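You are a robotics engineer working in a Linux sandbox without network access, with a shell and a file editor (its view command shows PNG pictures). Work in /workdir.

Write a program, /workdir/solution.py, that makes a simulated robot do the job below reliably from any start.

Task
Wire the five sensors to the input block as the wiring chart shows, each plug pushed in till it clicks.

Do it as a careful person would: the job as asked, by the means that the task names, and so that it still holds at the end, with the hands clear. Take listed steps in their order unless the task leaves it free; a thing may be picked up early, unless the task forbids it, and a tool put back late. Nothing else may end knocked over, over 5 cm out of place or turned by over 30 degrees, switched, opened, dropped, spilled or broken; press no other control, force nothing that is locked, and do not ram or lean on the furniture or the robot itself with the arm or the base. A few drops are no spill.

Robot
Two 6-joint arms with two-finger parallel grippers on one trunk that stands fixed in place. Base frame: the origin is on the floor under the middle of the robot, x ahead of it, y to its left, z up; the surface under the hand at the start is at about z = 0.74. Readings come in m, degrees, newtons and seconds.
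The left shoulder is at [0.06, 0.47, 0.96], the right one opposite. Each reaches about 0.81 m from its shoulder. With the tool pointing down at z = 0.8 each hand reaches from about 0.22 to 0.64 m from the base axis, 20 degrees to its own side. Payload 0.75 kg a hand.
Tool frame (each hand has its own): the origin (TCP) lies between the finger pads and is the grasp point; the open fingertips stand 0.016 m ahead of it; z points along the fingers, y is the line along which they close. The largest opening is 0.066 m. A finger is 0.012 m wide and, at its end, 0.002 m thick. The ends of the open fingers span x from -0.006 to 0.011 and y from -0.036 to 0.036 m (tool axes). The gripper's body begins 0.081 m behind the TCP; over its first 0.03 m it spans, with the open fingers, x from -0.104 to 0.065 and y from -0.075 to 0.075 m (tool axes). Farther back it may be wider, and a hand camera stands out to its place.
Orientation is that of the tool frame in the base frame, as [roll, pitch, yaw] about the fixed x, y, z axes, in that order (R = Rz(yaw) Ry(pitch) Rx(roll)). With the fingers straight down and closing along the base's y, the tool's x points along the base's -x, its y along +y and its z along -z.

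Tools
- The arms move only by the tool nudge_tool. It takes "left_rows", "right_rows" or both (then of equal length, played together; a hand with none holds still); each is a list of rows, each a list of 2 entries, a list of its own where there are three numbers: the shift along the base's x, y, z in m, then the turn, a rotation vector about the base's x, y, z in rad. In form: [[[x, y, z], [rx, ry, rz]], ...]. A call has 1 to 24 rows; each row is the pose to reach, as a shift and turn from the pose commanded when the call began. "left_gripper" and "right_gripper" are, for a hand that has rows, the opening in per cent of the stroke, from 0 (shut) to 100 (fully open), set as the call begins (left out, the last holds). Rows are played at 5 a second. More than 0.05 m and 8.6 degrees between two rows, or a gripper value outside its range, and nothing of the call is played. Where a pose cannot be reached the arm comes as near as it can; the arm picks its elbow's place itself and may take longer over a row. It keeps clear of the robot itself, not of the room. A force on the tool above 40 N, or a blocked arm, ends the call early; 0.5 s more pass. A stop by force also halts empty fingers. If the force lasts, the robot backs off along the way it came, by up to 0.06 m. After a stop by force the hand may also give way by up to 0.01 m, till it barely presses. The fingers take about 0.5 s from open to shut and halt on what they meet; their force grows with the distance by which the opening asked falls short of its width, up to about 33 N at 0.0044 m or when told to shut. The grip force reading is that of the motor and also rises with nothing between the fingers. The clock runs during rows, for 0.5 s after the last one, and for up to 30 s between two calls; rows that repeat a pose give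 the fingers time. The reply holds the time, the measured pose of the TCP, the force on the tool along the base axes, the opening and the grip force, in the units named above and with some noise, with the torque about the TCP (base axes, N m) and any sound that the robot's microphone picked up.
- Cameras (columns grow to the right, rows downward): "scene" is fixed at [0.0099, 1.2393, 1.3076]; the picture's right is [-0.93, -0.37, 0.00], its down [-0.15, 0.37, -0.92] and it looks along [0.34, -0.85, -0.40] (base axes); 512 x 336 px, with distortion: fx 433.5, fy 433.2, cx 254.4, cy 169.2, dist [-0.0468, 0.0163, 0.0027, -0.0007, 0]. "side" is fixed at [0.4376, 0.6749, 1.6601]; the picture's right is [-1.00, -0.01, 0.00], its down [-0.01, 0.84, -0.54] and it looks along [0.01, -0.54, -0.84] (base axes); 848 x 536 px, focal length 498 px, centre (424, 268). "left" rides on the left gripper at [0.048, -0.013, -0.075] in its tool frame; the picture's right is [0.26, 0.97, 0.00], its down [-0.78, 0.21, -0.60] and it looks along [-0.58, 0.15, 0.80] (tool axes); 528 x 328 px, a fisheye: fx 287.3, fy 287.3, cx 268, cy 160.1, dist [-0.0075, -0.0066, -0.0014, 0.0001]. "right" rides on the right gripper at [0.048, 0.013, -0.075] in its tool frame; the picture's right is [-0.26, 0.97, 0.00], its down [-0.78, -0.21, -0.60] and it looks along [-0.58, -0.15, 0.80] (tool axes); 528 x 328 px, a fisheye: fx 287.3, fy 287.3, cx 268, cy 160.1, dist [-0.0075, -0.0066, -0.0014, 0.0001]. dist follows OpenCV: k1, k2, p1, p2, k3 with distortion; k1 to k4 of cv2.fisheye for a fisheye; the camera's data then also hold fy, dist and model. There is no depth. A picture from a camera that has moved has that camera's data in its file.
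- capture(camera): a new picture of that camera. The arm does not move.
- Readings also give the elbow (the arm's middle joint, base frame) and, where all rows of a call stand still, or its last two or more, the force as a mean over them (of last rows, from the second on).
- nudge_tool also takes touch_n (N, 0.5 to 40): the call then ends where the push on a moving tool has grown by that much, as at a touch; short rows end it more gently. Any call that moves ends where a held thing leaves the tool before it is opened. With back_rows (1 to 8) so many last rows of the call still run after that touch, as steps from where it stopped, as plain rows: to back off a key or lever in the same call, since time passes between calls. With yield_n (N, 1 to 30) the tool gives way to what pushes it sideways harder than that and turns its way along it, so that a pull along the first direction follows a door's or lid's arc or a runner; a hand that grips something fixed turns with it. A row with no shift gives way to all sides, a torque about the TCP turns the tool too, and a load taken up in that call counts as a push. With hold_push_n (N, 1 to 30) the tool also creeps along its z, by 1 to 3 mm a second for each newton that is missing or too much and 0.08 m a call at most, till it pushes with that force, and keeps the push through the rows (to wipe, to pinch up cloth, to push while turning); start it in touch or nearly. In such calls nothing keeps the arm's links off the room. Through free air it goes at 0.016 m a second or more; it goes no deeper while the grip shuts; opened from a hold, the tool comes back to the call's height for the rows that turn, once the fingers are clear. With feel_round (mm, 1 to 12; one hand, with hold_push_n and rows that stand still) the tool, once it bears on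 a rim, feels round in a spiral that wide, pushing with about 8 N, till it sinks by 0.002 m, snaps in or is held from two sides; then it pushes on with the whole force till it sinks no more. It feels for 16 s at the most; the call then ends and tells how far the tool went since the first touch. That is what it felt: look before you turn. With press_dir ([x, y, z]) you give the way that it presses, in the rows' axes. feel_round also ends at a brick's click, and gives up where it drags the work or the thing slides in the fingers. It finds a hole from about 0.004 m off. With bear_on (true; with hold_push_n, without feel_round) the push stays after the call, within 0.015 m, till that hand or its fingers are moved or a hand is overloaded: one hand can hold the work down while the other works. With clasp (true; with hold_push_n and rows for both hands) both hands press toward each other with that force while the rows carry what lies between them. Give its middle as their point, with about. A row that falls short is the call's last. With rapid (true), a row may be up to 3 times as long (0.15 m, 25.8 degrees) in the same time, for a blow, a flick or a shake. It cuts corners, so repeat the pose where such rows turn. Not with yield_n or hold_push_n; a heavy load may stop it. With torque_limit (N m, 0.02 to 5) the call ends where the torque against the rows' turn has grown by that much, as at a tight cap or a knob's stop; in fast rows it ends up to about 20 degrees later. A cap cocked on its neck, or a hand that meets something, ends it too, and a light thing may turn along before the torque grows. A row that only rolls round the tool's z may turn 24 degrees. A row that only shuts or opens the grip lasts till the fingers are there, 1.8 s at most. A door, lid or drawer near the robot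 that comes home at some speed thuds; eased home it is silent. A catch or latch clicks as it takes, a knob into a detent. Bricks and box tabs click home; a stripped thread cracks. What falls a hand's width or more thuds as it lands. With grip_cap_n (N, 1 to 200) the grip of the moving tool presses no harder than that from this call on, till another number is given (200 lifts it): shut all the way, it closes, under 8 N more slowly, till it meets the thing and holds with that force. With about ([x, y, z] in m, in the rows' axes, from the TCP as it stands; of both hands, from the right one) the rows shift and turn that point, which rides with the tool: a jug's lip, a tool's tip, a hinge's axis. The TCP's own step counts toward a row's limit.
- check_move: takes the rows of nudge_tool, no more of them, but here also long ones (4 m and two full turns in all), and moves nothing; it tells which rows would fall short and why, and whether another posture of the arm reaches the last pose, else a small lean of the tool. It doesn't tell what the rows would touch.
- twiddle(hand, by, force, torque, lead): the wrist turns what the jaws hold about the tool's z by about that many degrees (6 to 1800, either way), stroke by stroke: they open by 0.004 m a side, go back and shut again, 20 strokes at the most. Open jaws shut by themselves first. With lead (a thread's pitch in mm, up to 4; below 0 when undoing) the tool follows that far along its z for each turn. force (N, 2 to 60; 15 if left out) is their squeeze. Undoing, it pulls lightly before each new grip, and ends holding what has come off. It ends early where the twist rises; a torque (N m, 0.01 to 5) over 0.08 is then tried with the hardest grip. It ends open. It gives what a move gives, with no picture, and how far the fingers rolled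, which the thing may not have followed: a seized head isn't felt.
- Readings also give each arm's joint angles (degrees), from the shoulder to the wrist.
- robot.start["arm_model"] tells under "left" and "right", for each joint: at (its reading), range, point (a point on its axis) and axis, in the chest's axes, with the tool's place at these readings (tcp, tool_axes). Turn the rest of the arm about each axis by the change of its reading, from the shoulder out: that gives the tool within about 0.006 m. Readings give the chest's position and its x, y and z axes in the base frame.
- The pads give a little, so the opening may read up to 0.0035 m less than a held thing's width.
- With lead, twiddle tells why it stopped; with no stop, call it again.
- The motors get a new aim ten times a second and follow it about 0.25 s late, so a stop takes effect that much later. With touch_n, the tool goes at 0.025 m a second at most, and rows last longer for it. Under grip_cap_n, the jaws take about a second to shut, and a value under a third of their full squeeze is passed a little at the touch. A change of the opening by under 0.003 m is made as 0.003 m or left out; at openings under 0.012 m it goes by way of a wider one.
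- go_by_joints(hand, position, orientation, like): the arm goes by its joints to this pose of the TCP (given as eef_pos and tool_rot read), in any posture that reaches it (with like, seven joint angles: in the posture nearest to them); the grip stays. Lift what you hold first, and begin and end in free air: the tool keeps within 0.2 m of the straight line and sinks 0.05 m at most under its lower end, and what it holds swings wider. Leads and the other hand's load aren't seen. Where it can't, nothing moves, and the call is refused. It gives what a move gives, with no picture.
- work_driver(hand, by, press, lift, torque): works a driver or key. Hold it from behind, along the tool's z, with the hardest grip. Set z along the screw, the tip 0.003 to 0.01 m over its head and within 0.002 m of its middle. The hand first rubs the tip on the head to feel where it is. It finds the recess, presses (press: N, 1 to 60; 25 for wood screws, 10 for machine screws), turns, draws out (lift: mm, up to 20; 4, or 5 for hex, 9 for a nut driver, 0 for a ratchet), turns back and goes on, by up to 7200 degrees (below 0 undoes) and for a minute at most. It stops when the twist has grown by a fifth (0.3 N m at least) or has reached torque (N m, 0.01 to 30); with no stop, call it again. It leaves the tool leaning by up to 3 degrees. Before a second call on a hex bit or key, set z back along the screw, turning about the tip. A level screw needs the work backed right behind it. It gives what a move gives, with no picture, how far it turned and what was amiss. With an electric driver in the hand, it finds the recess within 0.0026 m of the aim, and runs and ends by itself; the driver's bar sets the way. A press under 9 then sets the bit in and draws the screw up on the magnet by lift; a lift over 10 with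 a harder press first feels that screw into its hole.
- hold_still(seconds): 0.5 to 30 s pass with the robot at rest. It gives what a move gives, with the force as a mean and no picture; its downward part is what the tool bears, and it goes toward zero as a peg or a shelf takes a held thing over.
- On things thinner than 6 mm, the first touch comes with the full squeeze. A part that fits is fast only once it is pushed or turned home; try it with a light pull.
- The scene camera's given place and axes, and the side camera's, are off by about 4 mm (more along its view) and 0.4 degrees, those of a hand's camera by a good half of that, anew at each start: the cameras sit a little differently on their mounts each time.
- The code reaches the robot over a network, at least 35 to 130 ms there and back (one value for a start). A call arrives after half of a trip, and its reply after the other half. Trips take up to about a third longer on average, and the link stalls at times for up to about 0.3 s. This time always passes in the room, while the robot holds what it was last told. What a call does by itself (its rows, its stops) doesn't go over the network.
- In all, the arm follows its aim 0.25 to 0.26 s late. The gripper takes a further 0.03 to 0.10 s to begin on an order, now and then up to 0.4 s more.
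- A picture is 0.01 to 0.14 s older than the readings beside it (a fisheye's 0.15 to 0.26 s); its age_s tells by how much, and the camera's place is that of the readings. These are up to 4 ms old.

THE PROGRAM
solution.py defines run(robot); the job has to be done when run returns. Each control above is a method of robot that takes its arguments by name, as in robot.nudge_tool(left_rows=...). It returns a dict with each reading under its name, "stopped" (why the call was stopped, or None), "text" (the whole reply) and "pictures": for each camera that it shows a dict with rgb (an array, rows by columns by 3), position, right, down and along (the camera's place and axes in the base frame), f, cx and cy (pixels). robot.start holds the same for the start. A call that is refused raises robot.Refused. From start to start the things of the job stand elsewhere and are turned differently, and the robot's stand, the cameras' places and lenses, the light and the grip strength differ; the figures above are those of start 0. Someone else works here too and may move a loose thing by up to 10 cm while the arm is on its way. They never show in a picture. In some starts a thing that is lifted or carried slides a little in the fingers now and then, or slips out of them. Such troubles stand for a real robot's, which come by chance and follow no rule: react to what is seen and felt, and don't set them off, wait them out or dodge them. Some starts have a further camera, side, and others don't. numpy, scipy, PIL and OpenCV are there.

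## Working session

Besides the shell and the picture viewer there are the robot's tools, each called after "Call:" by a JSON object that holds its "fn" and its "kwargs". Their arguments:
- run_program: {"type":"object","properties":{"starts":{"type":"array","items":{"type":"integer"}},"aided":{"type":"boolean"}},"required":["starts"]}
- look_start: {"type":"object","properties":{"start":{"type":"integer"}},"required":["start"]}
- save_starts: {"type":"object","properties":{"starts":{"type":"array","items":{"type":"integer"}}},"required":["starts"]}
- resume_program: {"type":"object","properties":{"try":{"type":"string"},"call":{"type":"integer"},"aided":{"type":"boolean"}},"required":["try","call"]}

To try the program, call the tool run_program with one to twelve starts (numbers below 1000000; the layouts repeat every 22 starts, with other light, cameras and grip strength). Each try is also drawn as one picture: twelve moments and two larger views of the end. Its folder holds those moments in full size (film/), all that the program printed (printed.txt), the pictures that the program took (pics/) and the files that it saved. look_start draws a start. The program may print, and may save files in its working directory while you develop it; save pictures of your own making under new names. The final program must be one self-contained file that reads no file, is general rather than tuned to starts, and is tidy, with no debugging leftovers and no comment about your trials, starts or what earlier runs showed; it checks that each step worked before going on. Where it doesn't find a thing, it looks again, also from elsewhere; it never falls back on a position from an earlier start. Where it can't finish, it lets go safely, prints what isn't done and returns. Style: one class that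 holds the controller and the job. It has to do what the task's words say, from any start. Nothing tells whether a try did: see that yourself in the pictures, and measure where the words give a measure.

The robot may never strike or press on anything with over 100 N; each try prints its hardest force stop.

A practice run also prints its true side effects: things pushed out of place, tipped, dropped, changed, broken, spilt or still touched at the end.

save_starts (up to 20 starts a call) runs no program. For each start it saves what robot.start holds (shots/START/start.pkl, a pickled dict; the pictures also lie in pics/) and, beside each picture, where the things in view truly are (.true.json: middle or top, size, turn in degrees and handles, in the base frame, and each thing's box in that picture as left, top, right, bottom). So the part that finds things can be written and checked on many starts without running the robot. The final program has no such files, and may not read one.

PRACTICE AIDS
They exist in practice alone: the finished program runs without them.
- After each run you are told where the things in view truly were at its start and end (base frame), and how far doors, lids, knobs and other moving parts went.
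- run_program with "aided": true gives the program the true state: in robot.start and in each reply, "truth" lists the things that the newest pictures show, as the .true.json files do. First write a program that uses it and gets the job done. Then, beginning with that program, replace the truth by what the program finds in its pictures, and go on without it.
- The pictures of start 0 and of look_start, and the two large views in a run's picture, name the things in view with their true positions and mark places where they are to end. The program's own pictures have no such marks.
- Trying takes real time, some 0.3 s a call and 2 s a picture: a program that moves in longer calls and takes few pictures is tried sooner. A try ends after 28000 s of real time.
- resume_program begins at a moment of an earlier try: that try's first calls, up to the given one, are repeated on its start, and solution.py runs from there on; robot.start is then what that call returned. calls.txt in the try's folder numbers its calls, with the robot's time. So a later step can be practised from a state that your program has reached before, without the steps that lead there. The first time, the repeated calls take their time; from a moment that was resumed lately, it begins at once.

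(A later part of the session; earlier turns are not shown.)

```bash
cd /workdir && sed -n 330,720p dev/main.py
```

```text
def solid(face, box, spacing=0.02):
    """Points all over a box (half width, front, back, top above the table) that stands at a face."""
    half, front, back, top = box
    u = np.linspace(-half, half, int(2 * half / spacing) + 2)
    return on_face(face, *np.meshgrid(u, TABLE - SOCKET_Z + np.array([0, top]), [front, back])).reshape(-1, 3)


def top_view(view, faces, centre, reach):
    """The table within reach (along x and y) of centre as a map with 1 mm cells.

    Its tones are lightness and warmth, both 1 on the bare top, also in shade; table marks the top's extent,
    and washed is the part of the picture that is too bright to show colours.
    """
    free = view.free.copy()
    for kind, face in faces.items():
        for box in BOXES[kind]:
            cv2.fillConvexPoly(free, cv2.convexHull(project(view, solid(face, box)).round().astype(np.int32)), 0)
    u, v = grid(*reach, CELL)
    points = np.dstack([centre[0] + u, centre[1] - v, 0 * u + PLUG_Z])
    rgb, seen = sample(Record(**{**vars(view), 'free': free}), view.rgb, points)
    colours = rgb[seen] if seen.any() else rgb.reshape(-1, 3)
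    warm = colours[:, 0] - colours[:, 2]
    rgb = rgb / (np.median(colours[warm >= np.percentile(warm, 45)], 0) + 1)
    pale = np.clip((rgb[..., 2] - rgb[..., 0]) / (0.27 * np.maximum(grey(rgb), 0.3)), 0, 1)
    wood = cv2.erode((seen & (cv2.blur(pale, (3, 3)) < 0.3) & (grey(rgb) > 0.3)).astype(np.float32), np.ones((3, 3)))
    blur = lambda image: cv2.GaussianBlur(image, (0, 0), 7) + 0.02
    light = np.minimum(grey(rgb) * blur(wood) / blur(grey(rgb) * wood), 1.15)
    matt = cv2.morphologyEx(light, cv2.MORPH_OPEN, np.ones((5, 5), np.uint8))
    bare = (1 - pale) * np.clip((light - 0.3) / 0.25, 0, 1)
    table, patches = np.zeros(seen.shape, np.uint8), cv2.morphologyEx(wood, cv2.MORPH_OPEN, np.ones((5, 5)))
    if patches.any():
        cv2.fillConvexPoly(table, cv2.convexHull(cv2.findNonZero(patches)), 1)
    return Record(tones=np.dstack([matt, bare]).astype(np.float32), seen=seen, table=seen & (table > 0),
                  washed=np.mean(colours[:, 1] > 250), origin=points[0, 0, :2], camera=view.place)


def read_map(top, image, poses, u, v):
    """A top view's values at u ahead and v to the left of each pose (x, y, yaw)."""
    x, y, yaw = np.reshape(poses, (-1, 3)).T[..., None]
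    u, v = u.ravel(), v.ravel()
    cells = (np.dstack([x + u * np.cos(yaw) - v * np.sin(yaw), y + u * np.sin(yaw) + v * np.cos(yaw)])
             - top.origin) / CELL
    return cv2.remap(image.astype(np.float32), cells.astype(np.float32), None, cv2.INTER_LINEAR)


def paint_plug(u, v):
    """Tones of a plug that points along u."""
    tones = np.ones(u.shape + (2,))
    for rear, front, radius, light in PLUG_PARTS:
        tones[(u > rear) & (u <= front) & (abs(v) < radius)] = (light, 0)
    return tones


def plug_matcher(top, step):
    """A function that tells how well plugs lying at poses (x, y, yaw) fit a top view."""
    u, v = grid(0.033, 0.0105, step)
    u, share = u - 0.003, np.array([1, 0.5 * (1 - top.washed) ** 2])
    pattern = render(paint_plug, u, v, max(step, 0.002)).reshape(1, -1, 2)
    image = np.dstack([top.tones, top.seen, top.table]).astype(np.float32)

    def match(poses):
        patch = read_map(top, image, poses, u, v)
        seen = np.where(pattern[..., 1:] < 0.2, patch[..., 2:3], patch[..., 3:]) > 0.99
        weight = seen / np.maximum(seen.sum(1, keepdims=True), 1)
        a, b = [c - (c * weight).sum(1, keepdims=True) for c in (patch[..., :2], pattern)]
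        total = lambda c: (c * weight * share).sum((1, 2))
        trust = np.clip(2.5 * seen.mean((1, 2)) - 1.1, 0, 1)
        return trust * total(a * b) / np.sqrt(total(a * a) * total(b * b) + 1e-6)

    return match


def find_plugs(top):
    """Plugs lying in a top view, best first."""
    dark = (top.tones[..., 0] < 0.72) & top.seen
    spots = (cv2.blur(np.float32(dark), (5, 5)) > 0.8) & (cv2.blur(np.float32(top.table & ~dark), (35, 35)) > 0.15)
    spots = top.origin + np.argwhere(spots[::3, ::3])[:, ::-1] * 3 * CELL
    rough, fine, yaws = plug_matcher(top, 0.003), plug_matcher(top, 0.001), np.arange(0, 360, 10) * DEG
    guesses = []
    for spot in spots[:2000]:
        poses = np.c_[spot + 0.004 * np.c_[np.cos(yaws), np.sin(yaws)], yaws]
        scores = rough(poses)
        guesses.append((scores.max(), poses[scores.argmax()]))
    plugs, tried = [], []
    for score, pose in sorted(guesses, key=lambda guess: -guess[0]):
        if score < 0.45 or any(np.linalg.norm((pose - other)[:2]) < 0.008 and abs(wrap(pose - other)[2]) < 0.5
                               for other in tried):
            continue
        tried.append(pose)
        fit = minimize(lambda p: -fine(p)[0], pose, method='Nelder-Mead', options=dict(
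            initial_simplex=pose + np.diag([0.002, 0.002, 0.1, 0])[:, :3], xatol=1e-4, fatol=1e-3))
        if -fit.fun > 0.65 + 0.1 * top.washed:
            plugs.append(Record(place=np.r_[fit.x[:2], PLUG_Z], yaw=wrap(fit.x[2]), score=-fit.fun, top=top))
    return distinct(plugs)


def distinct(plugs):
    """The best of each group of finds that claim the same plug body."""
    kept = []
    for plug in sorted(plugs, key=lambda plug: -plug.score):
        body = plug.place + np.outer([-0.012, -0.004, 0.004], heading(plug.yaw))
        if all(np.linalg.norm(body[:, None] - other, axis=-1).min() > 0.009 for _, other in kept):
            kept.append((plug, body))
    return [plug for plug, _ in kept]


def apart(plug, other):
    return np.linalg.norm(plug.place - other.place)


def displaced(plugs, others):
    """The plugs that lie where none of the others lay."""
    return [plug for plug in plugs if all(apart(plug, other) > 0.005 for other in others)]


def match_up(plugs, others, span=0):
    """Pairs of a plug and one of the others, chosen so that in all they come closest to lying that far apart."""
    misses = np.reshape([apart(*pair) - span for pair in product(plugs, others)], (len(plugs), len(others)))
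    return [(plugs[i], others[j]) for i, j in zip(*linear_sum_assignment(np.minimum(misses ** 2, 0.15 ** 2)))]


def clutter_at(plug, u, v):
    """Whether something lies on the table at u ahead of a plug's middle and v to its left."""
    clutter = (1 - plug.top.tones[..., 1]) * plug.top.table
    return read_map(plug.top, clutter, [*plug.place[:2], plug.yaw], u, v).reshape(u.shape)


def straddling(plug):
    """The best place to lower the open fingers beside a plug."""
    options = []
    for along in (-0.004, -0.007, -0.010, -0.001, 0.002):
        cost, inner = 40 * abs(along + 0.004) + 5 * max(0, 0.86 - plug.score), []
        for side in (1, -1):
            u, v = np.meshgrid(along + np.arange(-7, 8) * CELL, np.arange(0.0075, 0.0201, CELL / 2))
            blocked = np.r_[np.sort(clutter_at(plug, u, side * v), axis=1)[:, -2] > 0.55, True]
            first = blocked[:5].argmin()
            room = (first + blocked[first:].argmax()) * CELL / 2 + 0.0005
            cost += 4 * max(0, 1 - room / 0.008) ** 2
            inner.append(np.clip(0.0055 + room / 2, 0.0085, 0.012))
        options.append(Record(cost=cost, along=along, shift=(inner[0] - inner[1]) / 2, opening=sum(inner), run=0))
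    return min(options, key=lambda option: option.cost)


def raking(plug):
    """The best place to lower the shut fingers ahead of a plug's pin, to rake leads off it as they run back."""
    u, v = grid(0.007, 0.006, CELL)
    options = [Record(cost=0.4 + 15 * (run - 0.038) + 12 * np.mean(clutter_at(plug, u + run - 0.004, v) > 0.55),
                      along=-0.004, shift=0, opening=0.024, run=run) for run in np.arange(0.038, 0.065, 0.003)]
    return min(options, key=lambda option: option.cost)


def plug_ends(view, place, axis):
    """How far the two ends of a plug's dark part are seen ahead of where they would be at a place, and how sharply."""
    behind = (view.place - place) @ axis
    above = view.place - place - behind * axis
    height = np.linalg.norm(above)
    u, v = grid(0.045, 0.001, 0.00025)
    patch, _ = sample(view, view.rgb, place + u[..., None] * axis + v[..., None] * np.cross(axis, above / height))
    rise = np.gradient(cv2.GaussianBlur(np.log(np.abs(patch).max(-1).mean(0) + 12)[None], (0, 0), 2.5)[0])
    ends = []
    for along, radius, sign in ((-0.025, 0.0025, -1), (0.0075, 0.0068, 1)):
        shift = u[0] - along - (along - behind) * radius / (height - radius)
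        edge = sign * rise * (abs(shift) < 0.006)
        ends.append((shift[edge.argmax()], edge.max()))
    return np.transpose(ends)


def ring_shift(view, face, slot):
    """How far from its expected place, across the line of sight, a socket's ring is seen; zero if it is unclear."""
    u, v = [axis.reshape(-1, 1) for axis in grid(0.005, 0.005, 0.0002)]
    around = np.arange(0, 360, 7.5) * DEG
    circles = [on_face(face, slot + u + radius * np.cos(around), v + radius * np.sin(around), -RING_W)
               for radius in (0.0064, 0.0086, 0.0108)]
    inside, ring, outside = [np.log(np.abs(sample(view, view.rgb.min(-1), points)[0]) + 10) for points in circles]
    scores = np.clip(ring - np.maximum(inside, outside), 0, 1.5).mean(1)
    seen = circles[1][scores.argmax()].mean(0)
    shift, sight = seen - on_face(face, slot, 0, -RING_W), seen - view.place
    return (shift - sight * (shift @ sight) / (sight @ sight)) * (scores.max() > 0.55)


def lead_contrast(view, face, slot):
    """How much a white lead stands out, from the table and from the dark boot, where a seated plug would end."""
    u, out = np.meshgrid(slot + np.arange(-9, 10) * CELL, [0.034, 0.036, 0.038, 0.0445, 0.0465, 0.0485])
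    blue, seen = sample(view, view.rgb[..., 2] + 12, on_face(face, u, 0, -out))
    boot, lead = blue[:3].mean(0), blue[3:].min(0)
    return np.max(lead[6:13] / np.max([lead[:7], lead[12:], 1.5 * boot[6:13]], 0)) if seen.all() else 0


def hand_points(opening):
    """Points that outline the gripper, in the tool frame; the first twelve are on the fingertips."""
    points = [[x, y * side, TIP[2] - rise] for rise in (0, 0.012, 0.025, 0.04, 0.052, 0.065) for side in (1, -1)
              for x in (-0.0016 - max(0.2 * rise, 0.7 * rise - 0.02), TIP[0], 0.0088 + 0.33 * rise)
              for y in (opening / 2, opening / 2 + 0.002 + 0.3 * rise)]
    for z in (-0.081, -0.111):
        points += [[x, y, z] for x in (-0.025, 0.025) for y in np.linspace(-0.075, 0.075, 7)]
        points += [[x, y, z] for x in (-0.104, -0.078, -0.052, 0.065) for y in (-0.035, 0, 0.035)]
    return np.array(points)


def usual_hold(tilt):
    """A plug's place and axis in the tool frame, where the tilted hand has taken it well."""
    axis = attitude(0, tilt, 0)[0]
    return Record(place=TIP - [0, 0, 0.006] + 0.004 * axis, tilt=tilt, axis=axis)


def finger_outline(side):
    """Points on the edges of the open fingers' inner faces, in the tool frame."""
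    points = []
    for y, front, rear in ((-side, 0.085, 0.359), (side, 0.20, 0.308)):
        corners = np.array([[-0.0016 - 0.03 * front, -0.014], [-0.0016, 0.016],
                            [0.0088, 0.016], [0.0088 + 0.02 * rear, -0.004]])
        for a, b, count in zip(corners, corners[1:], (10, 6, 10)):
            points += [[x, 0.0333 * y, z] for x, z in a + np.linspace(0.15, 0.85, count)[:, None] * (b - a)]
    return np.array(points)


# ---------------------------------------------------------------- controller and job

class Wiring:
    def __init__(self, robot):
        self.robot = robot
        self.left, self.right = self.make_arm('left', 1, 'rail'), self.make_arm('right', -1, 'block')
        self.arms = (self.left, self.right)
        self.faces, self.chart, self.clicks, self.missed = {}, None, 0, []
        self.read(robot.start)

    # ------------------------------------------------------------ moving

    def make_arm(self, name, side, device):
        start = self.robot.start
        given, chest = start['arm_model'][name], np.array(start['chest position'])
        low, high = np.radians(given['range'])[JOINTS].T
        lines = np.array(given['axis'])[JOINTS]
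        model = Record(q=np.radians(given['at'])[JOINTS], low=low + 0.008, high=high - 0.008,
                       lines=lines / np.linalg.norm(lines, axis=1)[:, None],
                       points=np.array(given['point'])[JOINTS] + chest,
                       tcp=np.array(given['tcp']) + chest, axes=square_up(given['tool_axes']).T)
        return Record(name=name, side=side, device=device, model=model, offset=np.zeros(6), lag=np.zeros(6),
                      camera=None, mount=np.zeros(3), twist=np.zeros(3), free=None, studied=[], socket_shift=0,
                      table=None, plugs=[], others=[], slot=None, prices={}, tries=[], filled=[], held=None, stray=None)

    def other(self, arm):
        return self.right if arm is self.left else self.left

    def read(self, reply):
        """Take in the readings; arm.tcp and arm.axes are corrected by the calibration."""
        self.reply = reply
        for arm in self.arms:
            coarse = np.radians(reply[arm.name + '_joint angles'])[JOINTS]
            axes = Rotation.from_euler('xyz', reply[arm.name + '_tool_rot'], degrees=True).as_matrix()
            fine = inverse(arm.model, np.array(reply[arm.name + '_eef_pos']), axes, coarse)
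            arm.q = fine if fine is not None and np.abs(fine - coarse).max() < DEG else coarse
            arm.tcp, arm.axes, _ = forward(arm.model, arm.q + arm.offset)
            arm.gap, arm.force = reply[arm.name + '_finger_gap'], np.array(reply[arm.name + '_ft_force'])

    def angles(self, arm, tcp=None, angles=None):
        """Yaw, tilt and roll, with the yaw taken within the range of the last joint."""
        tcp, angles = (arm.tcp, angles_of(arm.axes)) if tcp is None else (tcp, np.array(angles, float))
        out = tcp - arm.model.points[0]
        neutral = np.arctan2(out[1], out[0])
        angles[0] = neutral + wrap(angles[0] - neutral)
        return angles

    def steps_to(self, arm, tcp, angles, pace):
        turn = self.angles(arm, tcp, angles) - self.angles(arm)
        return int(np.ceil(max(np.linalg.norm(tcp - arm.tcp) / 0.03, np.linalg.norm(turn) / (6 * DEG), 0.01) / pace))

    def path(self, arm, tcp, angles, count):
        """Joint readings along the straight way to a pose, or None if the arm cannot follow it."""
        start, end = self.angles(arm), self.angles(arm, tcp, angles)
        q, way = arm.q + arm.offset, []
        for part in np.arange(1, count + 1) / count:
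            q = inverse(arm.model, arm.tcp + part * (tcp - arm.tcp), attitude(*(start + part * (end - start))), q)
            if q is None:
                return None
            way.append(q - arm.offset)
        return way

    def play(self, aims, **options):
        """Play each arm's joint aims as rows; arm.lag is how far the aim then lies beyond the joints."""
        for arm, way in aims:
            origin, axes, _ = forward(arm.model, arm.q + arm.lag)
            options[arm.name + '_rows'] = [[(tcp - origin).tolist(), turn_between(axes, turned).tolist()]
                                           for tcp, turned, _ in (forward(arm.model, q) for q in way)]
        self.read(self.robot.nudge_tool(**options))
        self.clicks += 'snap' in str(self.reply.get('heard'))
        for arm, way in aims:
            arm.lag = np.zeros(6) if self.reply['stopped'] else way[-1] - arm.q
        for arm in self.arms:
            if arm.held and arm.gap < 0.003:
                arm.stray, arm.held = self.held_place(arm), None
                raise RuntimeError(f'a plug slipped out of the {arm.name} hand')
        return not self.reply['stopped']

    def aim(self, arm, target, count):
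        """Lead the joints' aim evenly to a target, however far the arm stays behind it."""
        return self.play([(arm, [*np.linspace(arm.q + arm.lag, target, count + 1)[1:], target, target])])

    def follow(self, ways, **options):
        """Follow joint paths, leading each joint by the slack that its friction takes up."""
        aims, before = [], []
        for arm, way in ways:
            band = np.maximum(DEAD_BAND, np.abs(arm.lag)) if len(way) < 4 else DEAD_BAND
            lags = [arm.lag]
            for step in np.diff([arm.q, *way], axis=0):
                lags.append(np.clip(lags[-1] + 10 * step, -band, band))
            aims.append((arm, np.add(way, lags[1:])))
            before.append((arm, arm.q, lags[-1], np.abs(way - arm.q).max(0)))
        if not self.play(aims, **options):
            return False
        for arm, was, lag, travel in before:
            moved = (np.abs(arm.q - was) > 0.12 * DEG) | (travel > 2 * DEG)
            arm.lag = np.where(moved, np.clip(lag, -DEAD_BAND, DEAD_BAND),
                               np.clip(arm.lag, -2 * DEAD_BAND, 2 * DEAD_BAND))
        return True

    def move(self, *goals, pace=1., **options):
        """Take arms straight to their goals (arm, tcp, angles) together."""
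        count = max(self.steps_to(*goal, pace) for goal in goals)
        ways = [(goal[0], self.path(*goal, count)) for goal in goals]
        if any(way is None for _, way in ways):
            return False
        if count > 22:
            return (self.follow([(arm, way[:20]) for arm, way in ways], **options)
                    and self.move(*goals, pace=pace, **options))
        return self.follow([(arm, way + way[-1:] * 2) for arm, way in ways], **options)

    # ------------------------------------------------------------ looking and calibrating

    def look(self, arm):
        """A picture of the hand's camera, placed by the calibration."""
        picture = self.robot.capture(camera=arm.name)['pictures'][arm.name]
        if arm.camera is None:
            tcp, axes, _ = forward(arm.model, arm.q)
            arm.camera = dict(f=picture['f'], centre=np.array([picture['cx'], picture['cy']]),
                              lens=np.r_[picture['dist'][::-1], 1], seat=axes.T @ (picture['position'] - tcp),
                              seat_axes=axes.T @ square_up([picture['right'], picture['down'], picture['along']]).T)
        view = Record(rgb=picture['rgb'].astype(np.float32), free=arm.free, q=arm.q, **arm.camera)
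        return self.place_view(arm, view, arm.offset, arm.twist)

    @staticmethod
    def place_view(arm, view, offset, twist):
        tcp, axes, _ = forward(arm.model, view.q + offset)
        view.place, view.axes = tcp + axes @ (view.seat + arm.mount), axes @ view.seat_axes @ spin(twist)
        return view

    def learn_fingers(self, arm, views):
        """Find what the open fingers hide, and from their outline how the camera sits on the hand."""
        light = cv2.GaussianBlur(np.max([view.rgb.max(-1) for view in views], 0), (0, 0), 0.7)
        dark = light < 0.42 * np.median(light[:70, 200:330])
        _, parts, stats, _ = cv2.connectedComponentsWithStats(cv2.erode((~dark).astype(np.uint8), np.ones((5, 5))))
        between = binary_fill_holes(parts == 1 + stats[1:, cv2.CC_STAT_AREA].argmax())
        arm.free = cv2.erode(between.astype(np.uint8), np.ones((3, 3)))
        edge = cv2.GaussianBlur(distance_transform_edt(~dark) - distance_transform_edt(dark), (0, 0), 1)
        camera = Record(**{**vars(views[0]), 'place': views[0].seat, 'axes': views[0].seat_axes})
        outline = finger_outline(arm.side)
        misfit = lambda mount: np.r_[map_coordinates(edge, project(camera, outline - mount).T[::-1], order=1,
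                                                     mode='nearest'), mount / 0.003]
        for loss in ('soft_l1', 'cauchy'):
            arm.mount = least_squares(misfit, arm.mount, loss=loss, x_scale=1e-3).x
        for view in views:
            view.free = arm.free
            self.place_view(arm, view, arm.offset, arm.twist)

    def adjust(self, arm):
        """Fit the joints' reading errors and the device's place to all marks seen. Gives the misfit in pixels."""
        spread = np.array([0.3, 0.6, 0.6, 2.5, 2.5, 2.5, 0.2, 0.2, 0.2]) * DEG

        def misfit(x):
            errors = [project(self.place_view(arm, view, x[:6], x[6:9]), on_face(x[9:], *view.marks.T[:3]))
                      - view.marks[:, 3:] for view in arm.studied]
            return np.r_[np.concatenate(errors).ravel() / 0.5, x[:9] / spread]

        x = least_squares(misfit, np.r_[arm.offset, arm.twist, self.face(arm)], loss='soft_l1', x_scale=0.01).x
        arm.offset, arm.twist, self.faces[arm.device] = x[:6], x[6:9], x[9:]
        self.read(self.reply)
        return 0.5 * np.median(np.abs(misfit(x)))

    def study(self, arm, view):
        """Add a picture of the arm's device to its calibration, if it shows enough marks."""
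        for reach in (0.014, 0.006):
            marks = face_marks(view, arm.device, self.face(arm), reach)
            if len(marks) < 3:
                break
            view.marks = marks
            arm.studied = [seen for seen in arm.studied if seen is not view] + [view]
            self.adjust(arm)
        print(arm.name, len(marks), self.face(arm).round(4), np.degrees(arm.offset).round(2))  # dev
```

```bash
cd /workdir && sed -n 720,1100p dev/main.py
```

```text
    def calibrated(self, arm):
        """Whether many marks were seen, those at both ends of the device among them, and all agree."""
        slots = [mark[0] for view in arm.studied for mark in view.marks]
        ends = SLOTS[arm.device][[0, -1]]
        print('calibrated', arm.name, len(slots), [slots.count(end) for end in ends], slots and self.adjust(arm))  # dev
        return len(slots) >= 20 and all(end in slots for end in ends) and self.adjust(arm) < 0.8

    def face_goal(self, arm, u, distance, height, yaw):
        """A goal from which the camera faces the point u of the arm's device."""
        yaw = self.face(arm)[2] + yaw * DEG
        tcp = on_face(self.face(arm), u, height) - distance * heading(yaw)
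        return self.first_free((arm, tcp, (yaw, tilt * DEG, -arm.side * roll * DEG))
                               for tilt, roll in ((9, 0), (12, 12), (15, 24), (20, 36)))

    def overlook(self, arms, x, spread, tilt):
        """Pictures from high over the table, with the hands that far to either side."""
        self.move(*[(arm, np.array([x, 0.06 + arm.side * spread, 1.0]), (0, tilt * DEG, 0)) for arm in arms],
                  **{arm.name + '_gripper': 100 for arm in arms})
        return [self.look(arm) for arm in arms]

    def locate_device(self, arm, view):
        """Begin the arm's calibration afresh with a picture, if its device is found there."""
        arm.offset, arm.twist, arm.studied = np.zeros(6), np.zeros(3), []
        self.read(self.reply)
        score, face = find_face(self.place_view(arm, view, arm.offset, arm.twist), arm.device, view.place[1])
        print(arm.name, arm.mount.round(4), score, face)  # dev
        if score > 0.55:
            self.faces[arm.device] = face
            self.study(arm, view)
        return bool(arm.studied)

    def find_devices(self):
        """Find the sensor rail and the input block, and calibrate each arm on its device."""
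        pictures = [self.overlook(self.arms, *pose) for pose in ((0.38, 0.27, -25), (0.33, 0.27, 5), (0.31, 0.2, 28))]
        for arm, views in zip(self.arms, zip(*pictures)):
            self.learn_fingers(arm, views)
        arms = self.arms
        for pose in (None, (0.13, 25), (0.33, 25), (0.25, 38), (0.42, 15), (0.2, 10)):
            views = self.overlook(arms, 0.3, *pose) if pose else pictures[-1]
            found = [arm for arm, view in zip(arms, views) if self.locate_device(arm, view)]
            for shot in ((0, 0.20, 0.13, 0), (0, 0.16, 0.10, 30), (0, 0.16, 0.10, -30), (0, 0.12, 0.07, 0),
                         (0.07, 0.08, 0.045, 0), (-0.07, 0.08, 0.045, 0)):
                goals = [goal for goal in (self.face_goal(arm, *shot) for arm in found) if goal]
                if goals and self.move(*goals):
                    for arm, _, _ in goals:
                        self.study(arm, self.look(arm))
            arms = [arm for arm in arms if not self.calibrated(arm)]
            if not arms:
                return
        raise RuntimeError(f'the {arms[0].device} was not found')

    def study_chart(self):
        """Read from the chart which input each sensor goes to."""
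        arm, front = self.left, self.faces['rail'][0]
        digits = block_digits(self.right.studied, self.faces['block'])
        self.move(self.rest(self.left), self.rest(self.right))
        for back, aside, z, tilt in ((0.18, 0.03, 1.08, 18), (0.13, 0.08, 1.1, 12), (0.25, -0.03, 1.04, 26)):
            views = []
            for yaw in (10, -10, -30):
                if self.move((arm, np.array([front - back, self.middle() + aside, z]), (yaw * DEG, tilt * DEG, 0))):
                    views.append(self.look(arm))
            score, foot = find_chart(views) if views else (0, None)
            inputs = read_chart(views, foot, digits) if score > 0.5 else None
            if inputs is not None:
                self.chart = foot
                self.move(self.rest(arm))
                return inputs
        raise RuntimeError('the wiring chart could not be read')

    # ------------------------------------------------------------ places

    def face(self, arm):
        return self.faces[arm.device]

    def middle(self):
        return (self.faces['rail'][1] + self.faces['block'][1]) / 2

    def outward(self, arm, place):
        """How far a place is from the middle, on the arm's side."""
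        return arm.side * (place[1] - self.middle())

    def rest(self, arm):
        return arm, np.array([min(self.face(arm)[0] - 0.17, 0.38), self.middle() + arm.side * 0.3, 0.98]), (0, 0, 0)

    def mouth(self, arm, slot):
        return on_face(self.face(arm), SLOTS[arm.device][slot], 0)

    def clear(self, tcp, angles, opening, margin=0.004):
        """Whether the gripper keeps off the devices, their plugs, the chart and the robot's stand in this pose."""
        points = tcp + hand_points(opening) @ attitude(*angles).T
        margin = np.where(np.arange(len(points)) < 24, margin / 4, margin)
        height = points[:, 2] - TABLE

        def local(face, middle=0):
            out = points[:, :2] - face[:2]
            return np.abs(out @ heading(face[2] - np.pi / 2)[:2] - middle), out @ heading(face[2])[:2]

        hit = (points[:, 0] < STAND_FRONT) & (points[:, 2] < STAND_TOP)
        for arm in [arm for arm in self.arms if arm.device in self.faces]:
            plugs = [(SLOTS[arm.device][slot], PLUG_BOX) for slot in arm.filled]
            for middle, (half, front, back, top) in [(0, box) for box in BOXES[arm.device]] + plugs:
                u, w = local(self.face(arm), middle)
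                hit |= (u < half + margin) & (w > front - margin) & (w < back + margin) & (height < top + margin)
        if self.chart is not None:
            u, w = local(self.chart)
            hit |= (u < 0.23) & (height < 0.28) & (w > height * np.tan(CHART_LEAN) - 0.015)
        return not hit.any()

    def reachable(self, arm, tcp, angles):
        """Whether the arm has this pose with its elbow and wrist well bent."""
        model = arm.model
        wrist = tcp + attitude(*angles) @ model.axes.T @ (model.points[4] - model.tcp)
        span = np.linalg.norm(model.points[[1, 4]] - model.points[2], axis=1).sum()
        if not 0.2 < np.linalg.norm(wrist - model.points[1]) < span - 0.012:
            return False
        home = Record(model=model, q=model.q, offset=0, tcp=model.tcp, axes=model.axes)
        way = self.path(home, tcp, angles, 5)
        return way is not None and way[-1][4] > 11 * DEG

    def first_free(self, goals, opening=STROKE):
        """The first of these goals that is in reach and clear of everything."""
        return next((goal for goal in goals if self.clear(*goal[1:], opening) and self.reachable(*goal)), None)

    def travel(self, goal, opening=None):
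        """Go to a goal high enough to pass over plugs, leads and devices."""
        arm, tcp, _ = goal
        options = {} if opening is None else {arm.name + '_gripper': 100 * opening / STROKE}
        start, end = self.angles(arm), self.angles(*goal)
        for rise in (0, 0.04, 0.09):
            level = max(min(arm.tcp[2], tcp[2]), TABLE + 0.08) + rise
            corners = [np.r_[point[:2], max(point[2], level)] for point in (arm.tcp, tcp)]
            if all(self.clear(corners[0] + part * (corners[1] - corners[0]), start + part * (end - start),
                              max(arm.gap, opening or 0)) for part in np.linspace(0.05, 0.95, 12)):
                break
        if corners[0][2] > arm.tcp[2] + 0.004:
            self.move((arm, corners[0], start))
        if corners[1][2] > tcp[2] + 0.004:
            self.move((arm, corners[1], end), **options)
        if self.move(goal, **options):
            return True
        return not self.reply['stopped'] and self.move(self.rest(arm)) and self.move(goal, **options)

    # ------------------------------------------------------------ finding plugs

    def gaze(self, arm, target, yaw, distance, lean=0):
        """A goal from which the camera looks down on a point of the table, with the camera's top towards yaw."""
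        sight = np.array([-0.42, 0.14 * arm.side, 0.9]) * distance
        seat = np.array([0.048, -0.013 * arm.side, -0.075])
        leans = sorted(product((-22, -35, -8, 8), ROLLS), key=lambda a: abs(a[0] + 22) + abs(a[1] - lean))
        leans = [(yaw, tilt * DEG, roll * DEG) for tilt, roll in leans]
        return self.first_free((arm, target - attitude(*angles) @ (seat + sight), angles) for angles in leans)

    def plugs_in(self, top):
        """The loose plugs that a top view shows."""
        plugs = find_plugs(top)
        for arm in self.arms:
            taken = [on_face(self.face(arm), u, 0, w) for u in SLOTS[arm.device][arm.filled] for w in (-0.013, -0.03)]
            for place in taken + ([self.held_place(arm)] if arm.held else []):
                image = top.camera + (place - top.camera) * (PLUG_Z - top.camera[2]) / (place[2] - top.camera[2])
                plugs = [plug for plug in plugs if np.linalg.norm(plug.place - image) > 0.016]
        return plugs

    def survey(self, *arms):
        """Find the loose plugs that are for each arm, from more places while some are missing or doubtful."""
        for arm in arms:
            arm.plugs = []
        for index, (back, out) in enumerate(SURVEY):
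            for arm in arms:
                if index > 1 and sum(plug.score > 0.75 for plug in arm.plugs) + len(arm.filled) >= len(SENSORS):
                    continue
                target = np.array([self.face(arm)[0] - back, self.middle() + arm.side * out, PLUG_Z])
                goal = self.gaze(arm, target, arm.side * 90 * DEG, 0.36)
                if goal and self.travel(goal, STROKE):
                    top = top_view(self.look(arm), self.faces, target, (0.17, 0.22))
                    arm.plugs = distinct(arm.plugs + [plug for plug in self.plugs_in(top) if self.outward(
                        arm, plug.place + 0.15 * heading(plug.yaw)) > 0])
                    arm.table = arm.table if index and arm.table else top
        for arm in arms:  # dev
            print('survey', arm.name, [(*p.place[:2].round(3).tolist(), round(p.yaw / DEG), round(p.score, 2)) for p in arm.plugs])  # dev

    def look_closely(self, arm, plug):
        """The same plug as seen from close above, or None if it is not there any more.

        Where the first look shows it poorly, a second one is taken from the robot's side.
        """
        finds = []
        for sight in ((plug.yaw, 0.22), (arm.side * 90 * DEG, 0.25, -arm.side * 12)):
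            goal = self.gaze(arm, plug.place, *sight)
            if goal and self.travel(goal, STROKE):
                top = top_view(self.look(arm), self.faces, plug.place, (0.07, 0.07))
                finds += [seen for seen in self.plugs_in(top) if apart(seen, plug) < 0.009]
                print('  close', arm.name, round(plug.score, 2), [(seen.place[:2].round(4), round(seen.yaw / DEG), round(seen.score, 2)) for seen in finds])  # dev
            if any(seen.score > min(plug.score - 0.04, 0.8) for seen in finds):
                break
        return max(finds, key=lambda seen: seen.score, default=None)

    def find_partner(self, arm, across):
        """Draw the other hand's plug outward, and that far across, and see which plug on this side follows it."""
        other, before = self.other(arm), arm.plugs
        start, goal = self.shift_goal(other, 0), self.draw_goal(other, [across, other.side * TUG, 0])
        self.move(goal, pace=0.4, touch_n=26)
        if np.linalg.norm((goal[1] - other.tcp)[:2]) > 0.014:
            print('SNAG', other.name, (goal[1] - other.tcp).round(3))  # dev
            self.move(start, pace=0.6)
            self.lift(other)
        self.survey(arm)
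        pairs = match_up(displaced(arm.plugs, before), displaced(before, arm.plugs))
        moved = sorted(((other.side * (new.place - old.place)[1], new) for new, old in pairs
                        if apart(new, old) < 1.5 * TUG), key=lambda pair: -pair[0])
        print('tug', [(round(a, 4), round(np.linalg.norm(b.place - self.held_place(other)), 3)) for a, b in moved])  # dev
        taut = [(shift, new) for shift, new in moved if shift > 0.4 * TUG
                and abs(np.linalg.norm(new.place - self.held_place(other)) - LEAD_SPAN) < 0.032]
        if taut and all(new is taut[0][1] or shift < 0.65 * taut[0][0] for shift, new in taut):
            return taut[0][1]
        return None

    def find_stray(self, arm):
        """The plug that the hand has lost or laid down: the one that none of the other loose plugs accounts for."""
        self.survey(arm)
        for plug in displaced(arm.plugs, arm.others):
            if np.linalg.norm(plug.place - arm.stray) < 0.015:
                return plug
        pairs = match_up(arm.plugs, arm.others)
        surplus = [plug for plug in arm.plugs if all(plug is not known for known, _ in pairs)]
        if len(arm.plugs) + len(arm.filled) != len(SENSORS):
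            surplus = [plug for plug in surplus if np.linalg.norm(plug.place - arm.stray) < 0.035]
        return surplus[0] if len(surplus) == 1 else None

    # ------------------------------------------------------------ taking plugs

    def price_tilts(self, arm):
        """How ill each tilt of the hand on a plug suits the socket that the plug is for."""
        prices = {}
        for tilt in TILTS:
            roll = self.socket_roll(arm, usual_hold(tilt - DEG), 50)
            if roll is not None:
                prices[tilt] = (roll / (35 * DEG)) ** 2 + ((tilt - TILTS[0]) / (25 * DEG)) ** 2
        if not prices:
            raise LookupError(f'no way to a socket of the {arm.device} was found')
        arm.prices = {tilt: min(prices.get(tilt, np.inf) - min(prices.values()), 3 + abs(tilt)) for tilt in TILTS}

    def plan_grasp(self, arm, plug):
        """The cheapest way to take a plug, if possible with the hand tilted as its socket needs."""
        leans = sorted((arm.prices[tilt] + (roll / (16 * DEG)) ** 2 + (roll / (22 * DEG)) ** 8, tilt, roll)
                       for tilt, roll in product(TILTS, np.arange(-30, 31, 6) * DEG))
        for way in sorted((straddling(plug), raking(plug)), key=lambda way: way.cost):
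            hindrance = way.cost + 2 * sum(apart(plug, missed) < 0.005 for missed in self.missed)
            point = plug.place + way.along * heading(plug.yaw) + way.shift * heading(plug.yaw + np.pi / 2)
            for (price, tilt, roll), width in product(leans, (way.opening, min(way.opening, 0.019))):
                angles, run = (plug.yaw, tilt, roll), way.run * heading(plug.yaw)
                axes = attitude(*angles)
                depth = (PLUG_Z - TABLE + ((hand_points(width)[:12] - TIP) @ axes.T)[:, 2].min()) / -axes[2, 2]
                tcp, up = point - axes @ (TIP - [0, 0, depth]), axes[:, 2] / axes[2, 2]
                if (depth > (0.0022 if width > 0.019 else 0.0012)
                        and all(self.clear(tcp + shift, angles, width) for shift in (0, run))
                        and all(self.reachable(arm, tcp + shift, angles) for shift in (0, run + 0.07 * up))):
                    return Record(hindrance=hindrance, price=price, tcp=tcp, up=up, run=run, angles=angles,
                                  opening=width)
        return Record(hindrance=np.inf, price=np.inf)

    def grip(self, arm, opening):
        self.follow([(arm, [arm.q] * 2)], **{arm.name + '_gripper': 100 * opening / STROKE})

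    def held_place(self, arm):
        return arm.tcp + arm.axes @ arm.held.place

    def held_ends(self, arm, view):
        view.tag, view.held, view.gap = 'held', arm.held, arm.gap  # dev
        return plug_ends(view, self.held_place(arm), arm.axes @ arm.held.axis)[0]

    def gauge(self, arm, plug):
        """Measure how the gripped plug sits in the fingers; where its dark part looks too long, its pin is raised."""
        view, tilt = self.look(arm), self.angles(arm)[1]
        axis, _, up = attitude(0, tilt, 0)
        arm.held = Record(place=arm.axes.T @ (plug.place - arm.tcp) * [1, 0, 1], tilt=tilt, axis=axis)
        rear, front = self.held_ends(arm, view)
        print('  place', (arm.axes.T @ (plug.place - arm.tcp) * 1e3).round(1), 'ends', (np.r_[rear, front] * 1e3).round(1))  # dev
        arm.held.place += np.clip(np.median([rear, front, 0]), -0.003, 0.003) * axis
        arm.held.place += np.interp(front - rear, [0.0006, 0.0014, 0.0035], [0, 0.003, 0.007]) * up
        arm.held.ends = self.held_ends(arm, view)

    def firm(self, arm):
        """Whether the plug has neither slid nor tipped in the fingers; a lead may hide one of its ends."""
        ends = self.held_ends(arm, self.look(arm))
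        slide = ends - arm.held.ends
        tipped = min(ends[1] - ends[0], slide[1] - slide[0]) > 0.0009
        print('firm', arm.name, (slide * 1e3).round(1), arm.gap, (ends * 1e3).round(1), 'TIPPED' * bool(tipped))  # dev
        return GRIP_GAPS[0] < arm.gap < GRIP_GAPS[1] and np.abs(slide).min() < 0.0009 and not tipped

    def finger_height(self, arm):
        return (arm.tcp + hand_points(arm.gap)[:12] @ arm.axes.T)[:, 2].min() - TABLE

    def descend(self, arm, plan):
        """Bring the open fingers down on the table about a plug; False where they stop on something."""
        free = max(arm.force[2], 2)

        def lower(shift, rise, slack, pace):
            for _ in range(3):
                self.move((arm, plan.tcp + shift + rise * plan.up, plan.angles), pace=pace, touch_n=20)
                height = arm.tcp[2] - plan.tcp[2]
                if _: print('  deeper', _, rise, ((arm.tcp - plan.tcp - shift) * 1e3).round(1), round(arm.force[2] - free), arm.gap)  # dev
                if height < rise + slack or arm.force[2] > free + 6:
                    break
            return height < rise + max(slack, 0.0055 - rise, 0.0035)

        stages = ((0.033, 0.006, 0.7), (0.015, 0.0035, 0.3), (0.005, 0.0035, 0.25))
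        if not all(lower(plan.run, *stage) for stage in stages):
            return False
        if plan.run.any():
            lower(plan.run, 0.0015, 0.0015, 0.25)
            self.grip(arm, plan.opening)
            for part in (0.5, 0.1):
                lower(part * plan.run, 0.0015, 0.0015, 0.2)
        return lower(0, -0.0005, 0.0018, 0.25)

    def pick(self, arm, plug, limit=np.inf):
        """Take a plug by its body and draw it off the table and the device, if its hindrance is under limit."""
        seen = self.look_closely(arm, plug)
        plan = seen and self.plan_grasp(arm, seen)
        print('pick', arm.name, seen and (seen.place.round(4), round(seen.yaw / DEG), round(seen.score, 2)), plan and (round(plan.hindrance, 2), round(plan.price, 2), plan.price < 99 and (np.degrees(plan.angles).round(), plan.opening, round(np.linalg.norm(plan.run), 3))))  # dev
        self.missed.append(plug)
        if not (plan and plan.hindrance < limit and self.travel(
                (arm, plan.tcp + plan.run + 0.07 * plan.up, plan.angles), 0.002 if plan.run.any() else plan.opening)):
            return False
        if self.descend(arm, plan):
            height = self.finger_height(arm)  # dev
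            self.grip(arm, 0)
            print('  lowest', round(height, 4), 'gap', arm.gap, np.round(self.reply[arm.name + '_ft_force']))  # dev
        if not GRIP_GAPS[0] < arm.gap < GRIP_GAPS[1]:
            print('MISSED', arm.name, arm.gap)  # dev
            print(f'The {arm.name} hand missed a plug.')
            self.let_go(arm)
            return False
        self.gauge(arm, seen)
        arm.others, arm.stray, self.missed = [loose for loose in arm.plugs if loose is not plug], None, self.missed[:-1]
        if self.other(arm).held:
            self.move(self.shift_goal(self.other(arm), [0, arm.side * 0.02, 0]), pace=0.5)
        self.move(self.shift_goal(arm, 0.018 * plan.up), pace=0.5, **{arm.name + '_gripper': 0})
        if self.standoff(arm) < 0.07:
            self.move(self.draw_goal(arm, [self.standoff(arm) - 0.075, 0, 0]), pace=0.4)
        if self.among_wired_leads(arm):
            self.lift(arm)
        return True

    def let_go(self, arm):
        """Open the fingers a little and draw them off the plug."""
        arm.held = None
        self.grip(arm, 0.024)
        self.move(self.shift_goal(arm, -0.035 * arm.axes[:, 2]), pace=0.5)

    def ease(self, arm, plug):
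        """A cost that is low for a plug that is free now, but that wired leads will cover or push off the table.

        It is low too where the lead's other plug seems to lie cramped at a device, so that this one must draw it away.
        """
        other, plan, back = self.other(arm), self.plan_grasp(arm, plug), self.face(arm)[0] - plug.place[0]
        cramped = [self.face(other)[0] - far.place[0] for near, far in match_up(arm.plugs, other.plugs, LEAD_SPAN)
                   if near is plug and self.plan_grasp(other, far).price == np.inf]
        urgency = 60 * max(0, back - 0.21) + 150 * max(0, 0.05 - min([back, *cramped]))
        return (5 * np.hypot(back / 0.27, self.outward(arm, plug.place) / 0.38) - urgency
                + 0.6 * plan.hindrance + 0.15 * min(plan.price, 8) + 3 * (1 - plug.score))

    def one_lead_left(self):
        return all(len(arm.filled) == len(SENSORS) - 1 for arm in self.arms)

    def take_first_end(self):
        """Take a plug of any loose lead, but none on a side where the free end of a half wired lead lies."""
        self.survey(*self.arms)
        offers = [(arm, plug) for arm in self.arms for plug in arm.plugs
                  if len(arm.filled) >= len(self.other(arm).filled)]
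        self.left.stray = self.right.stray = None
        if not offers:
            raise LookupError('no loose plug was found')
        self.pick(*min(offers, key=lambda offer: self.ease(*offer)))

    def take_other_end(self, arm):
        """Take the free plug of the lead that the other hand holds or has plugged in."""
        other = self.other(arm)
        if arm.stray is not None:
            plug = self.find_stray(arm)
```

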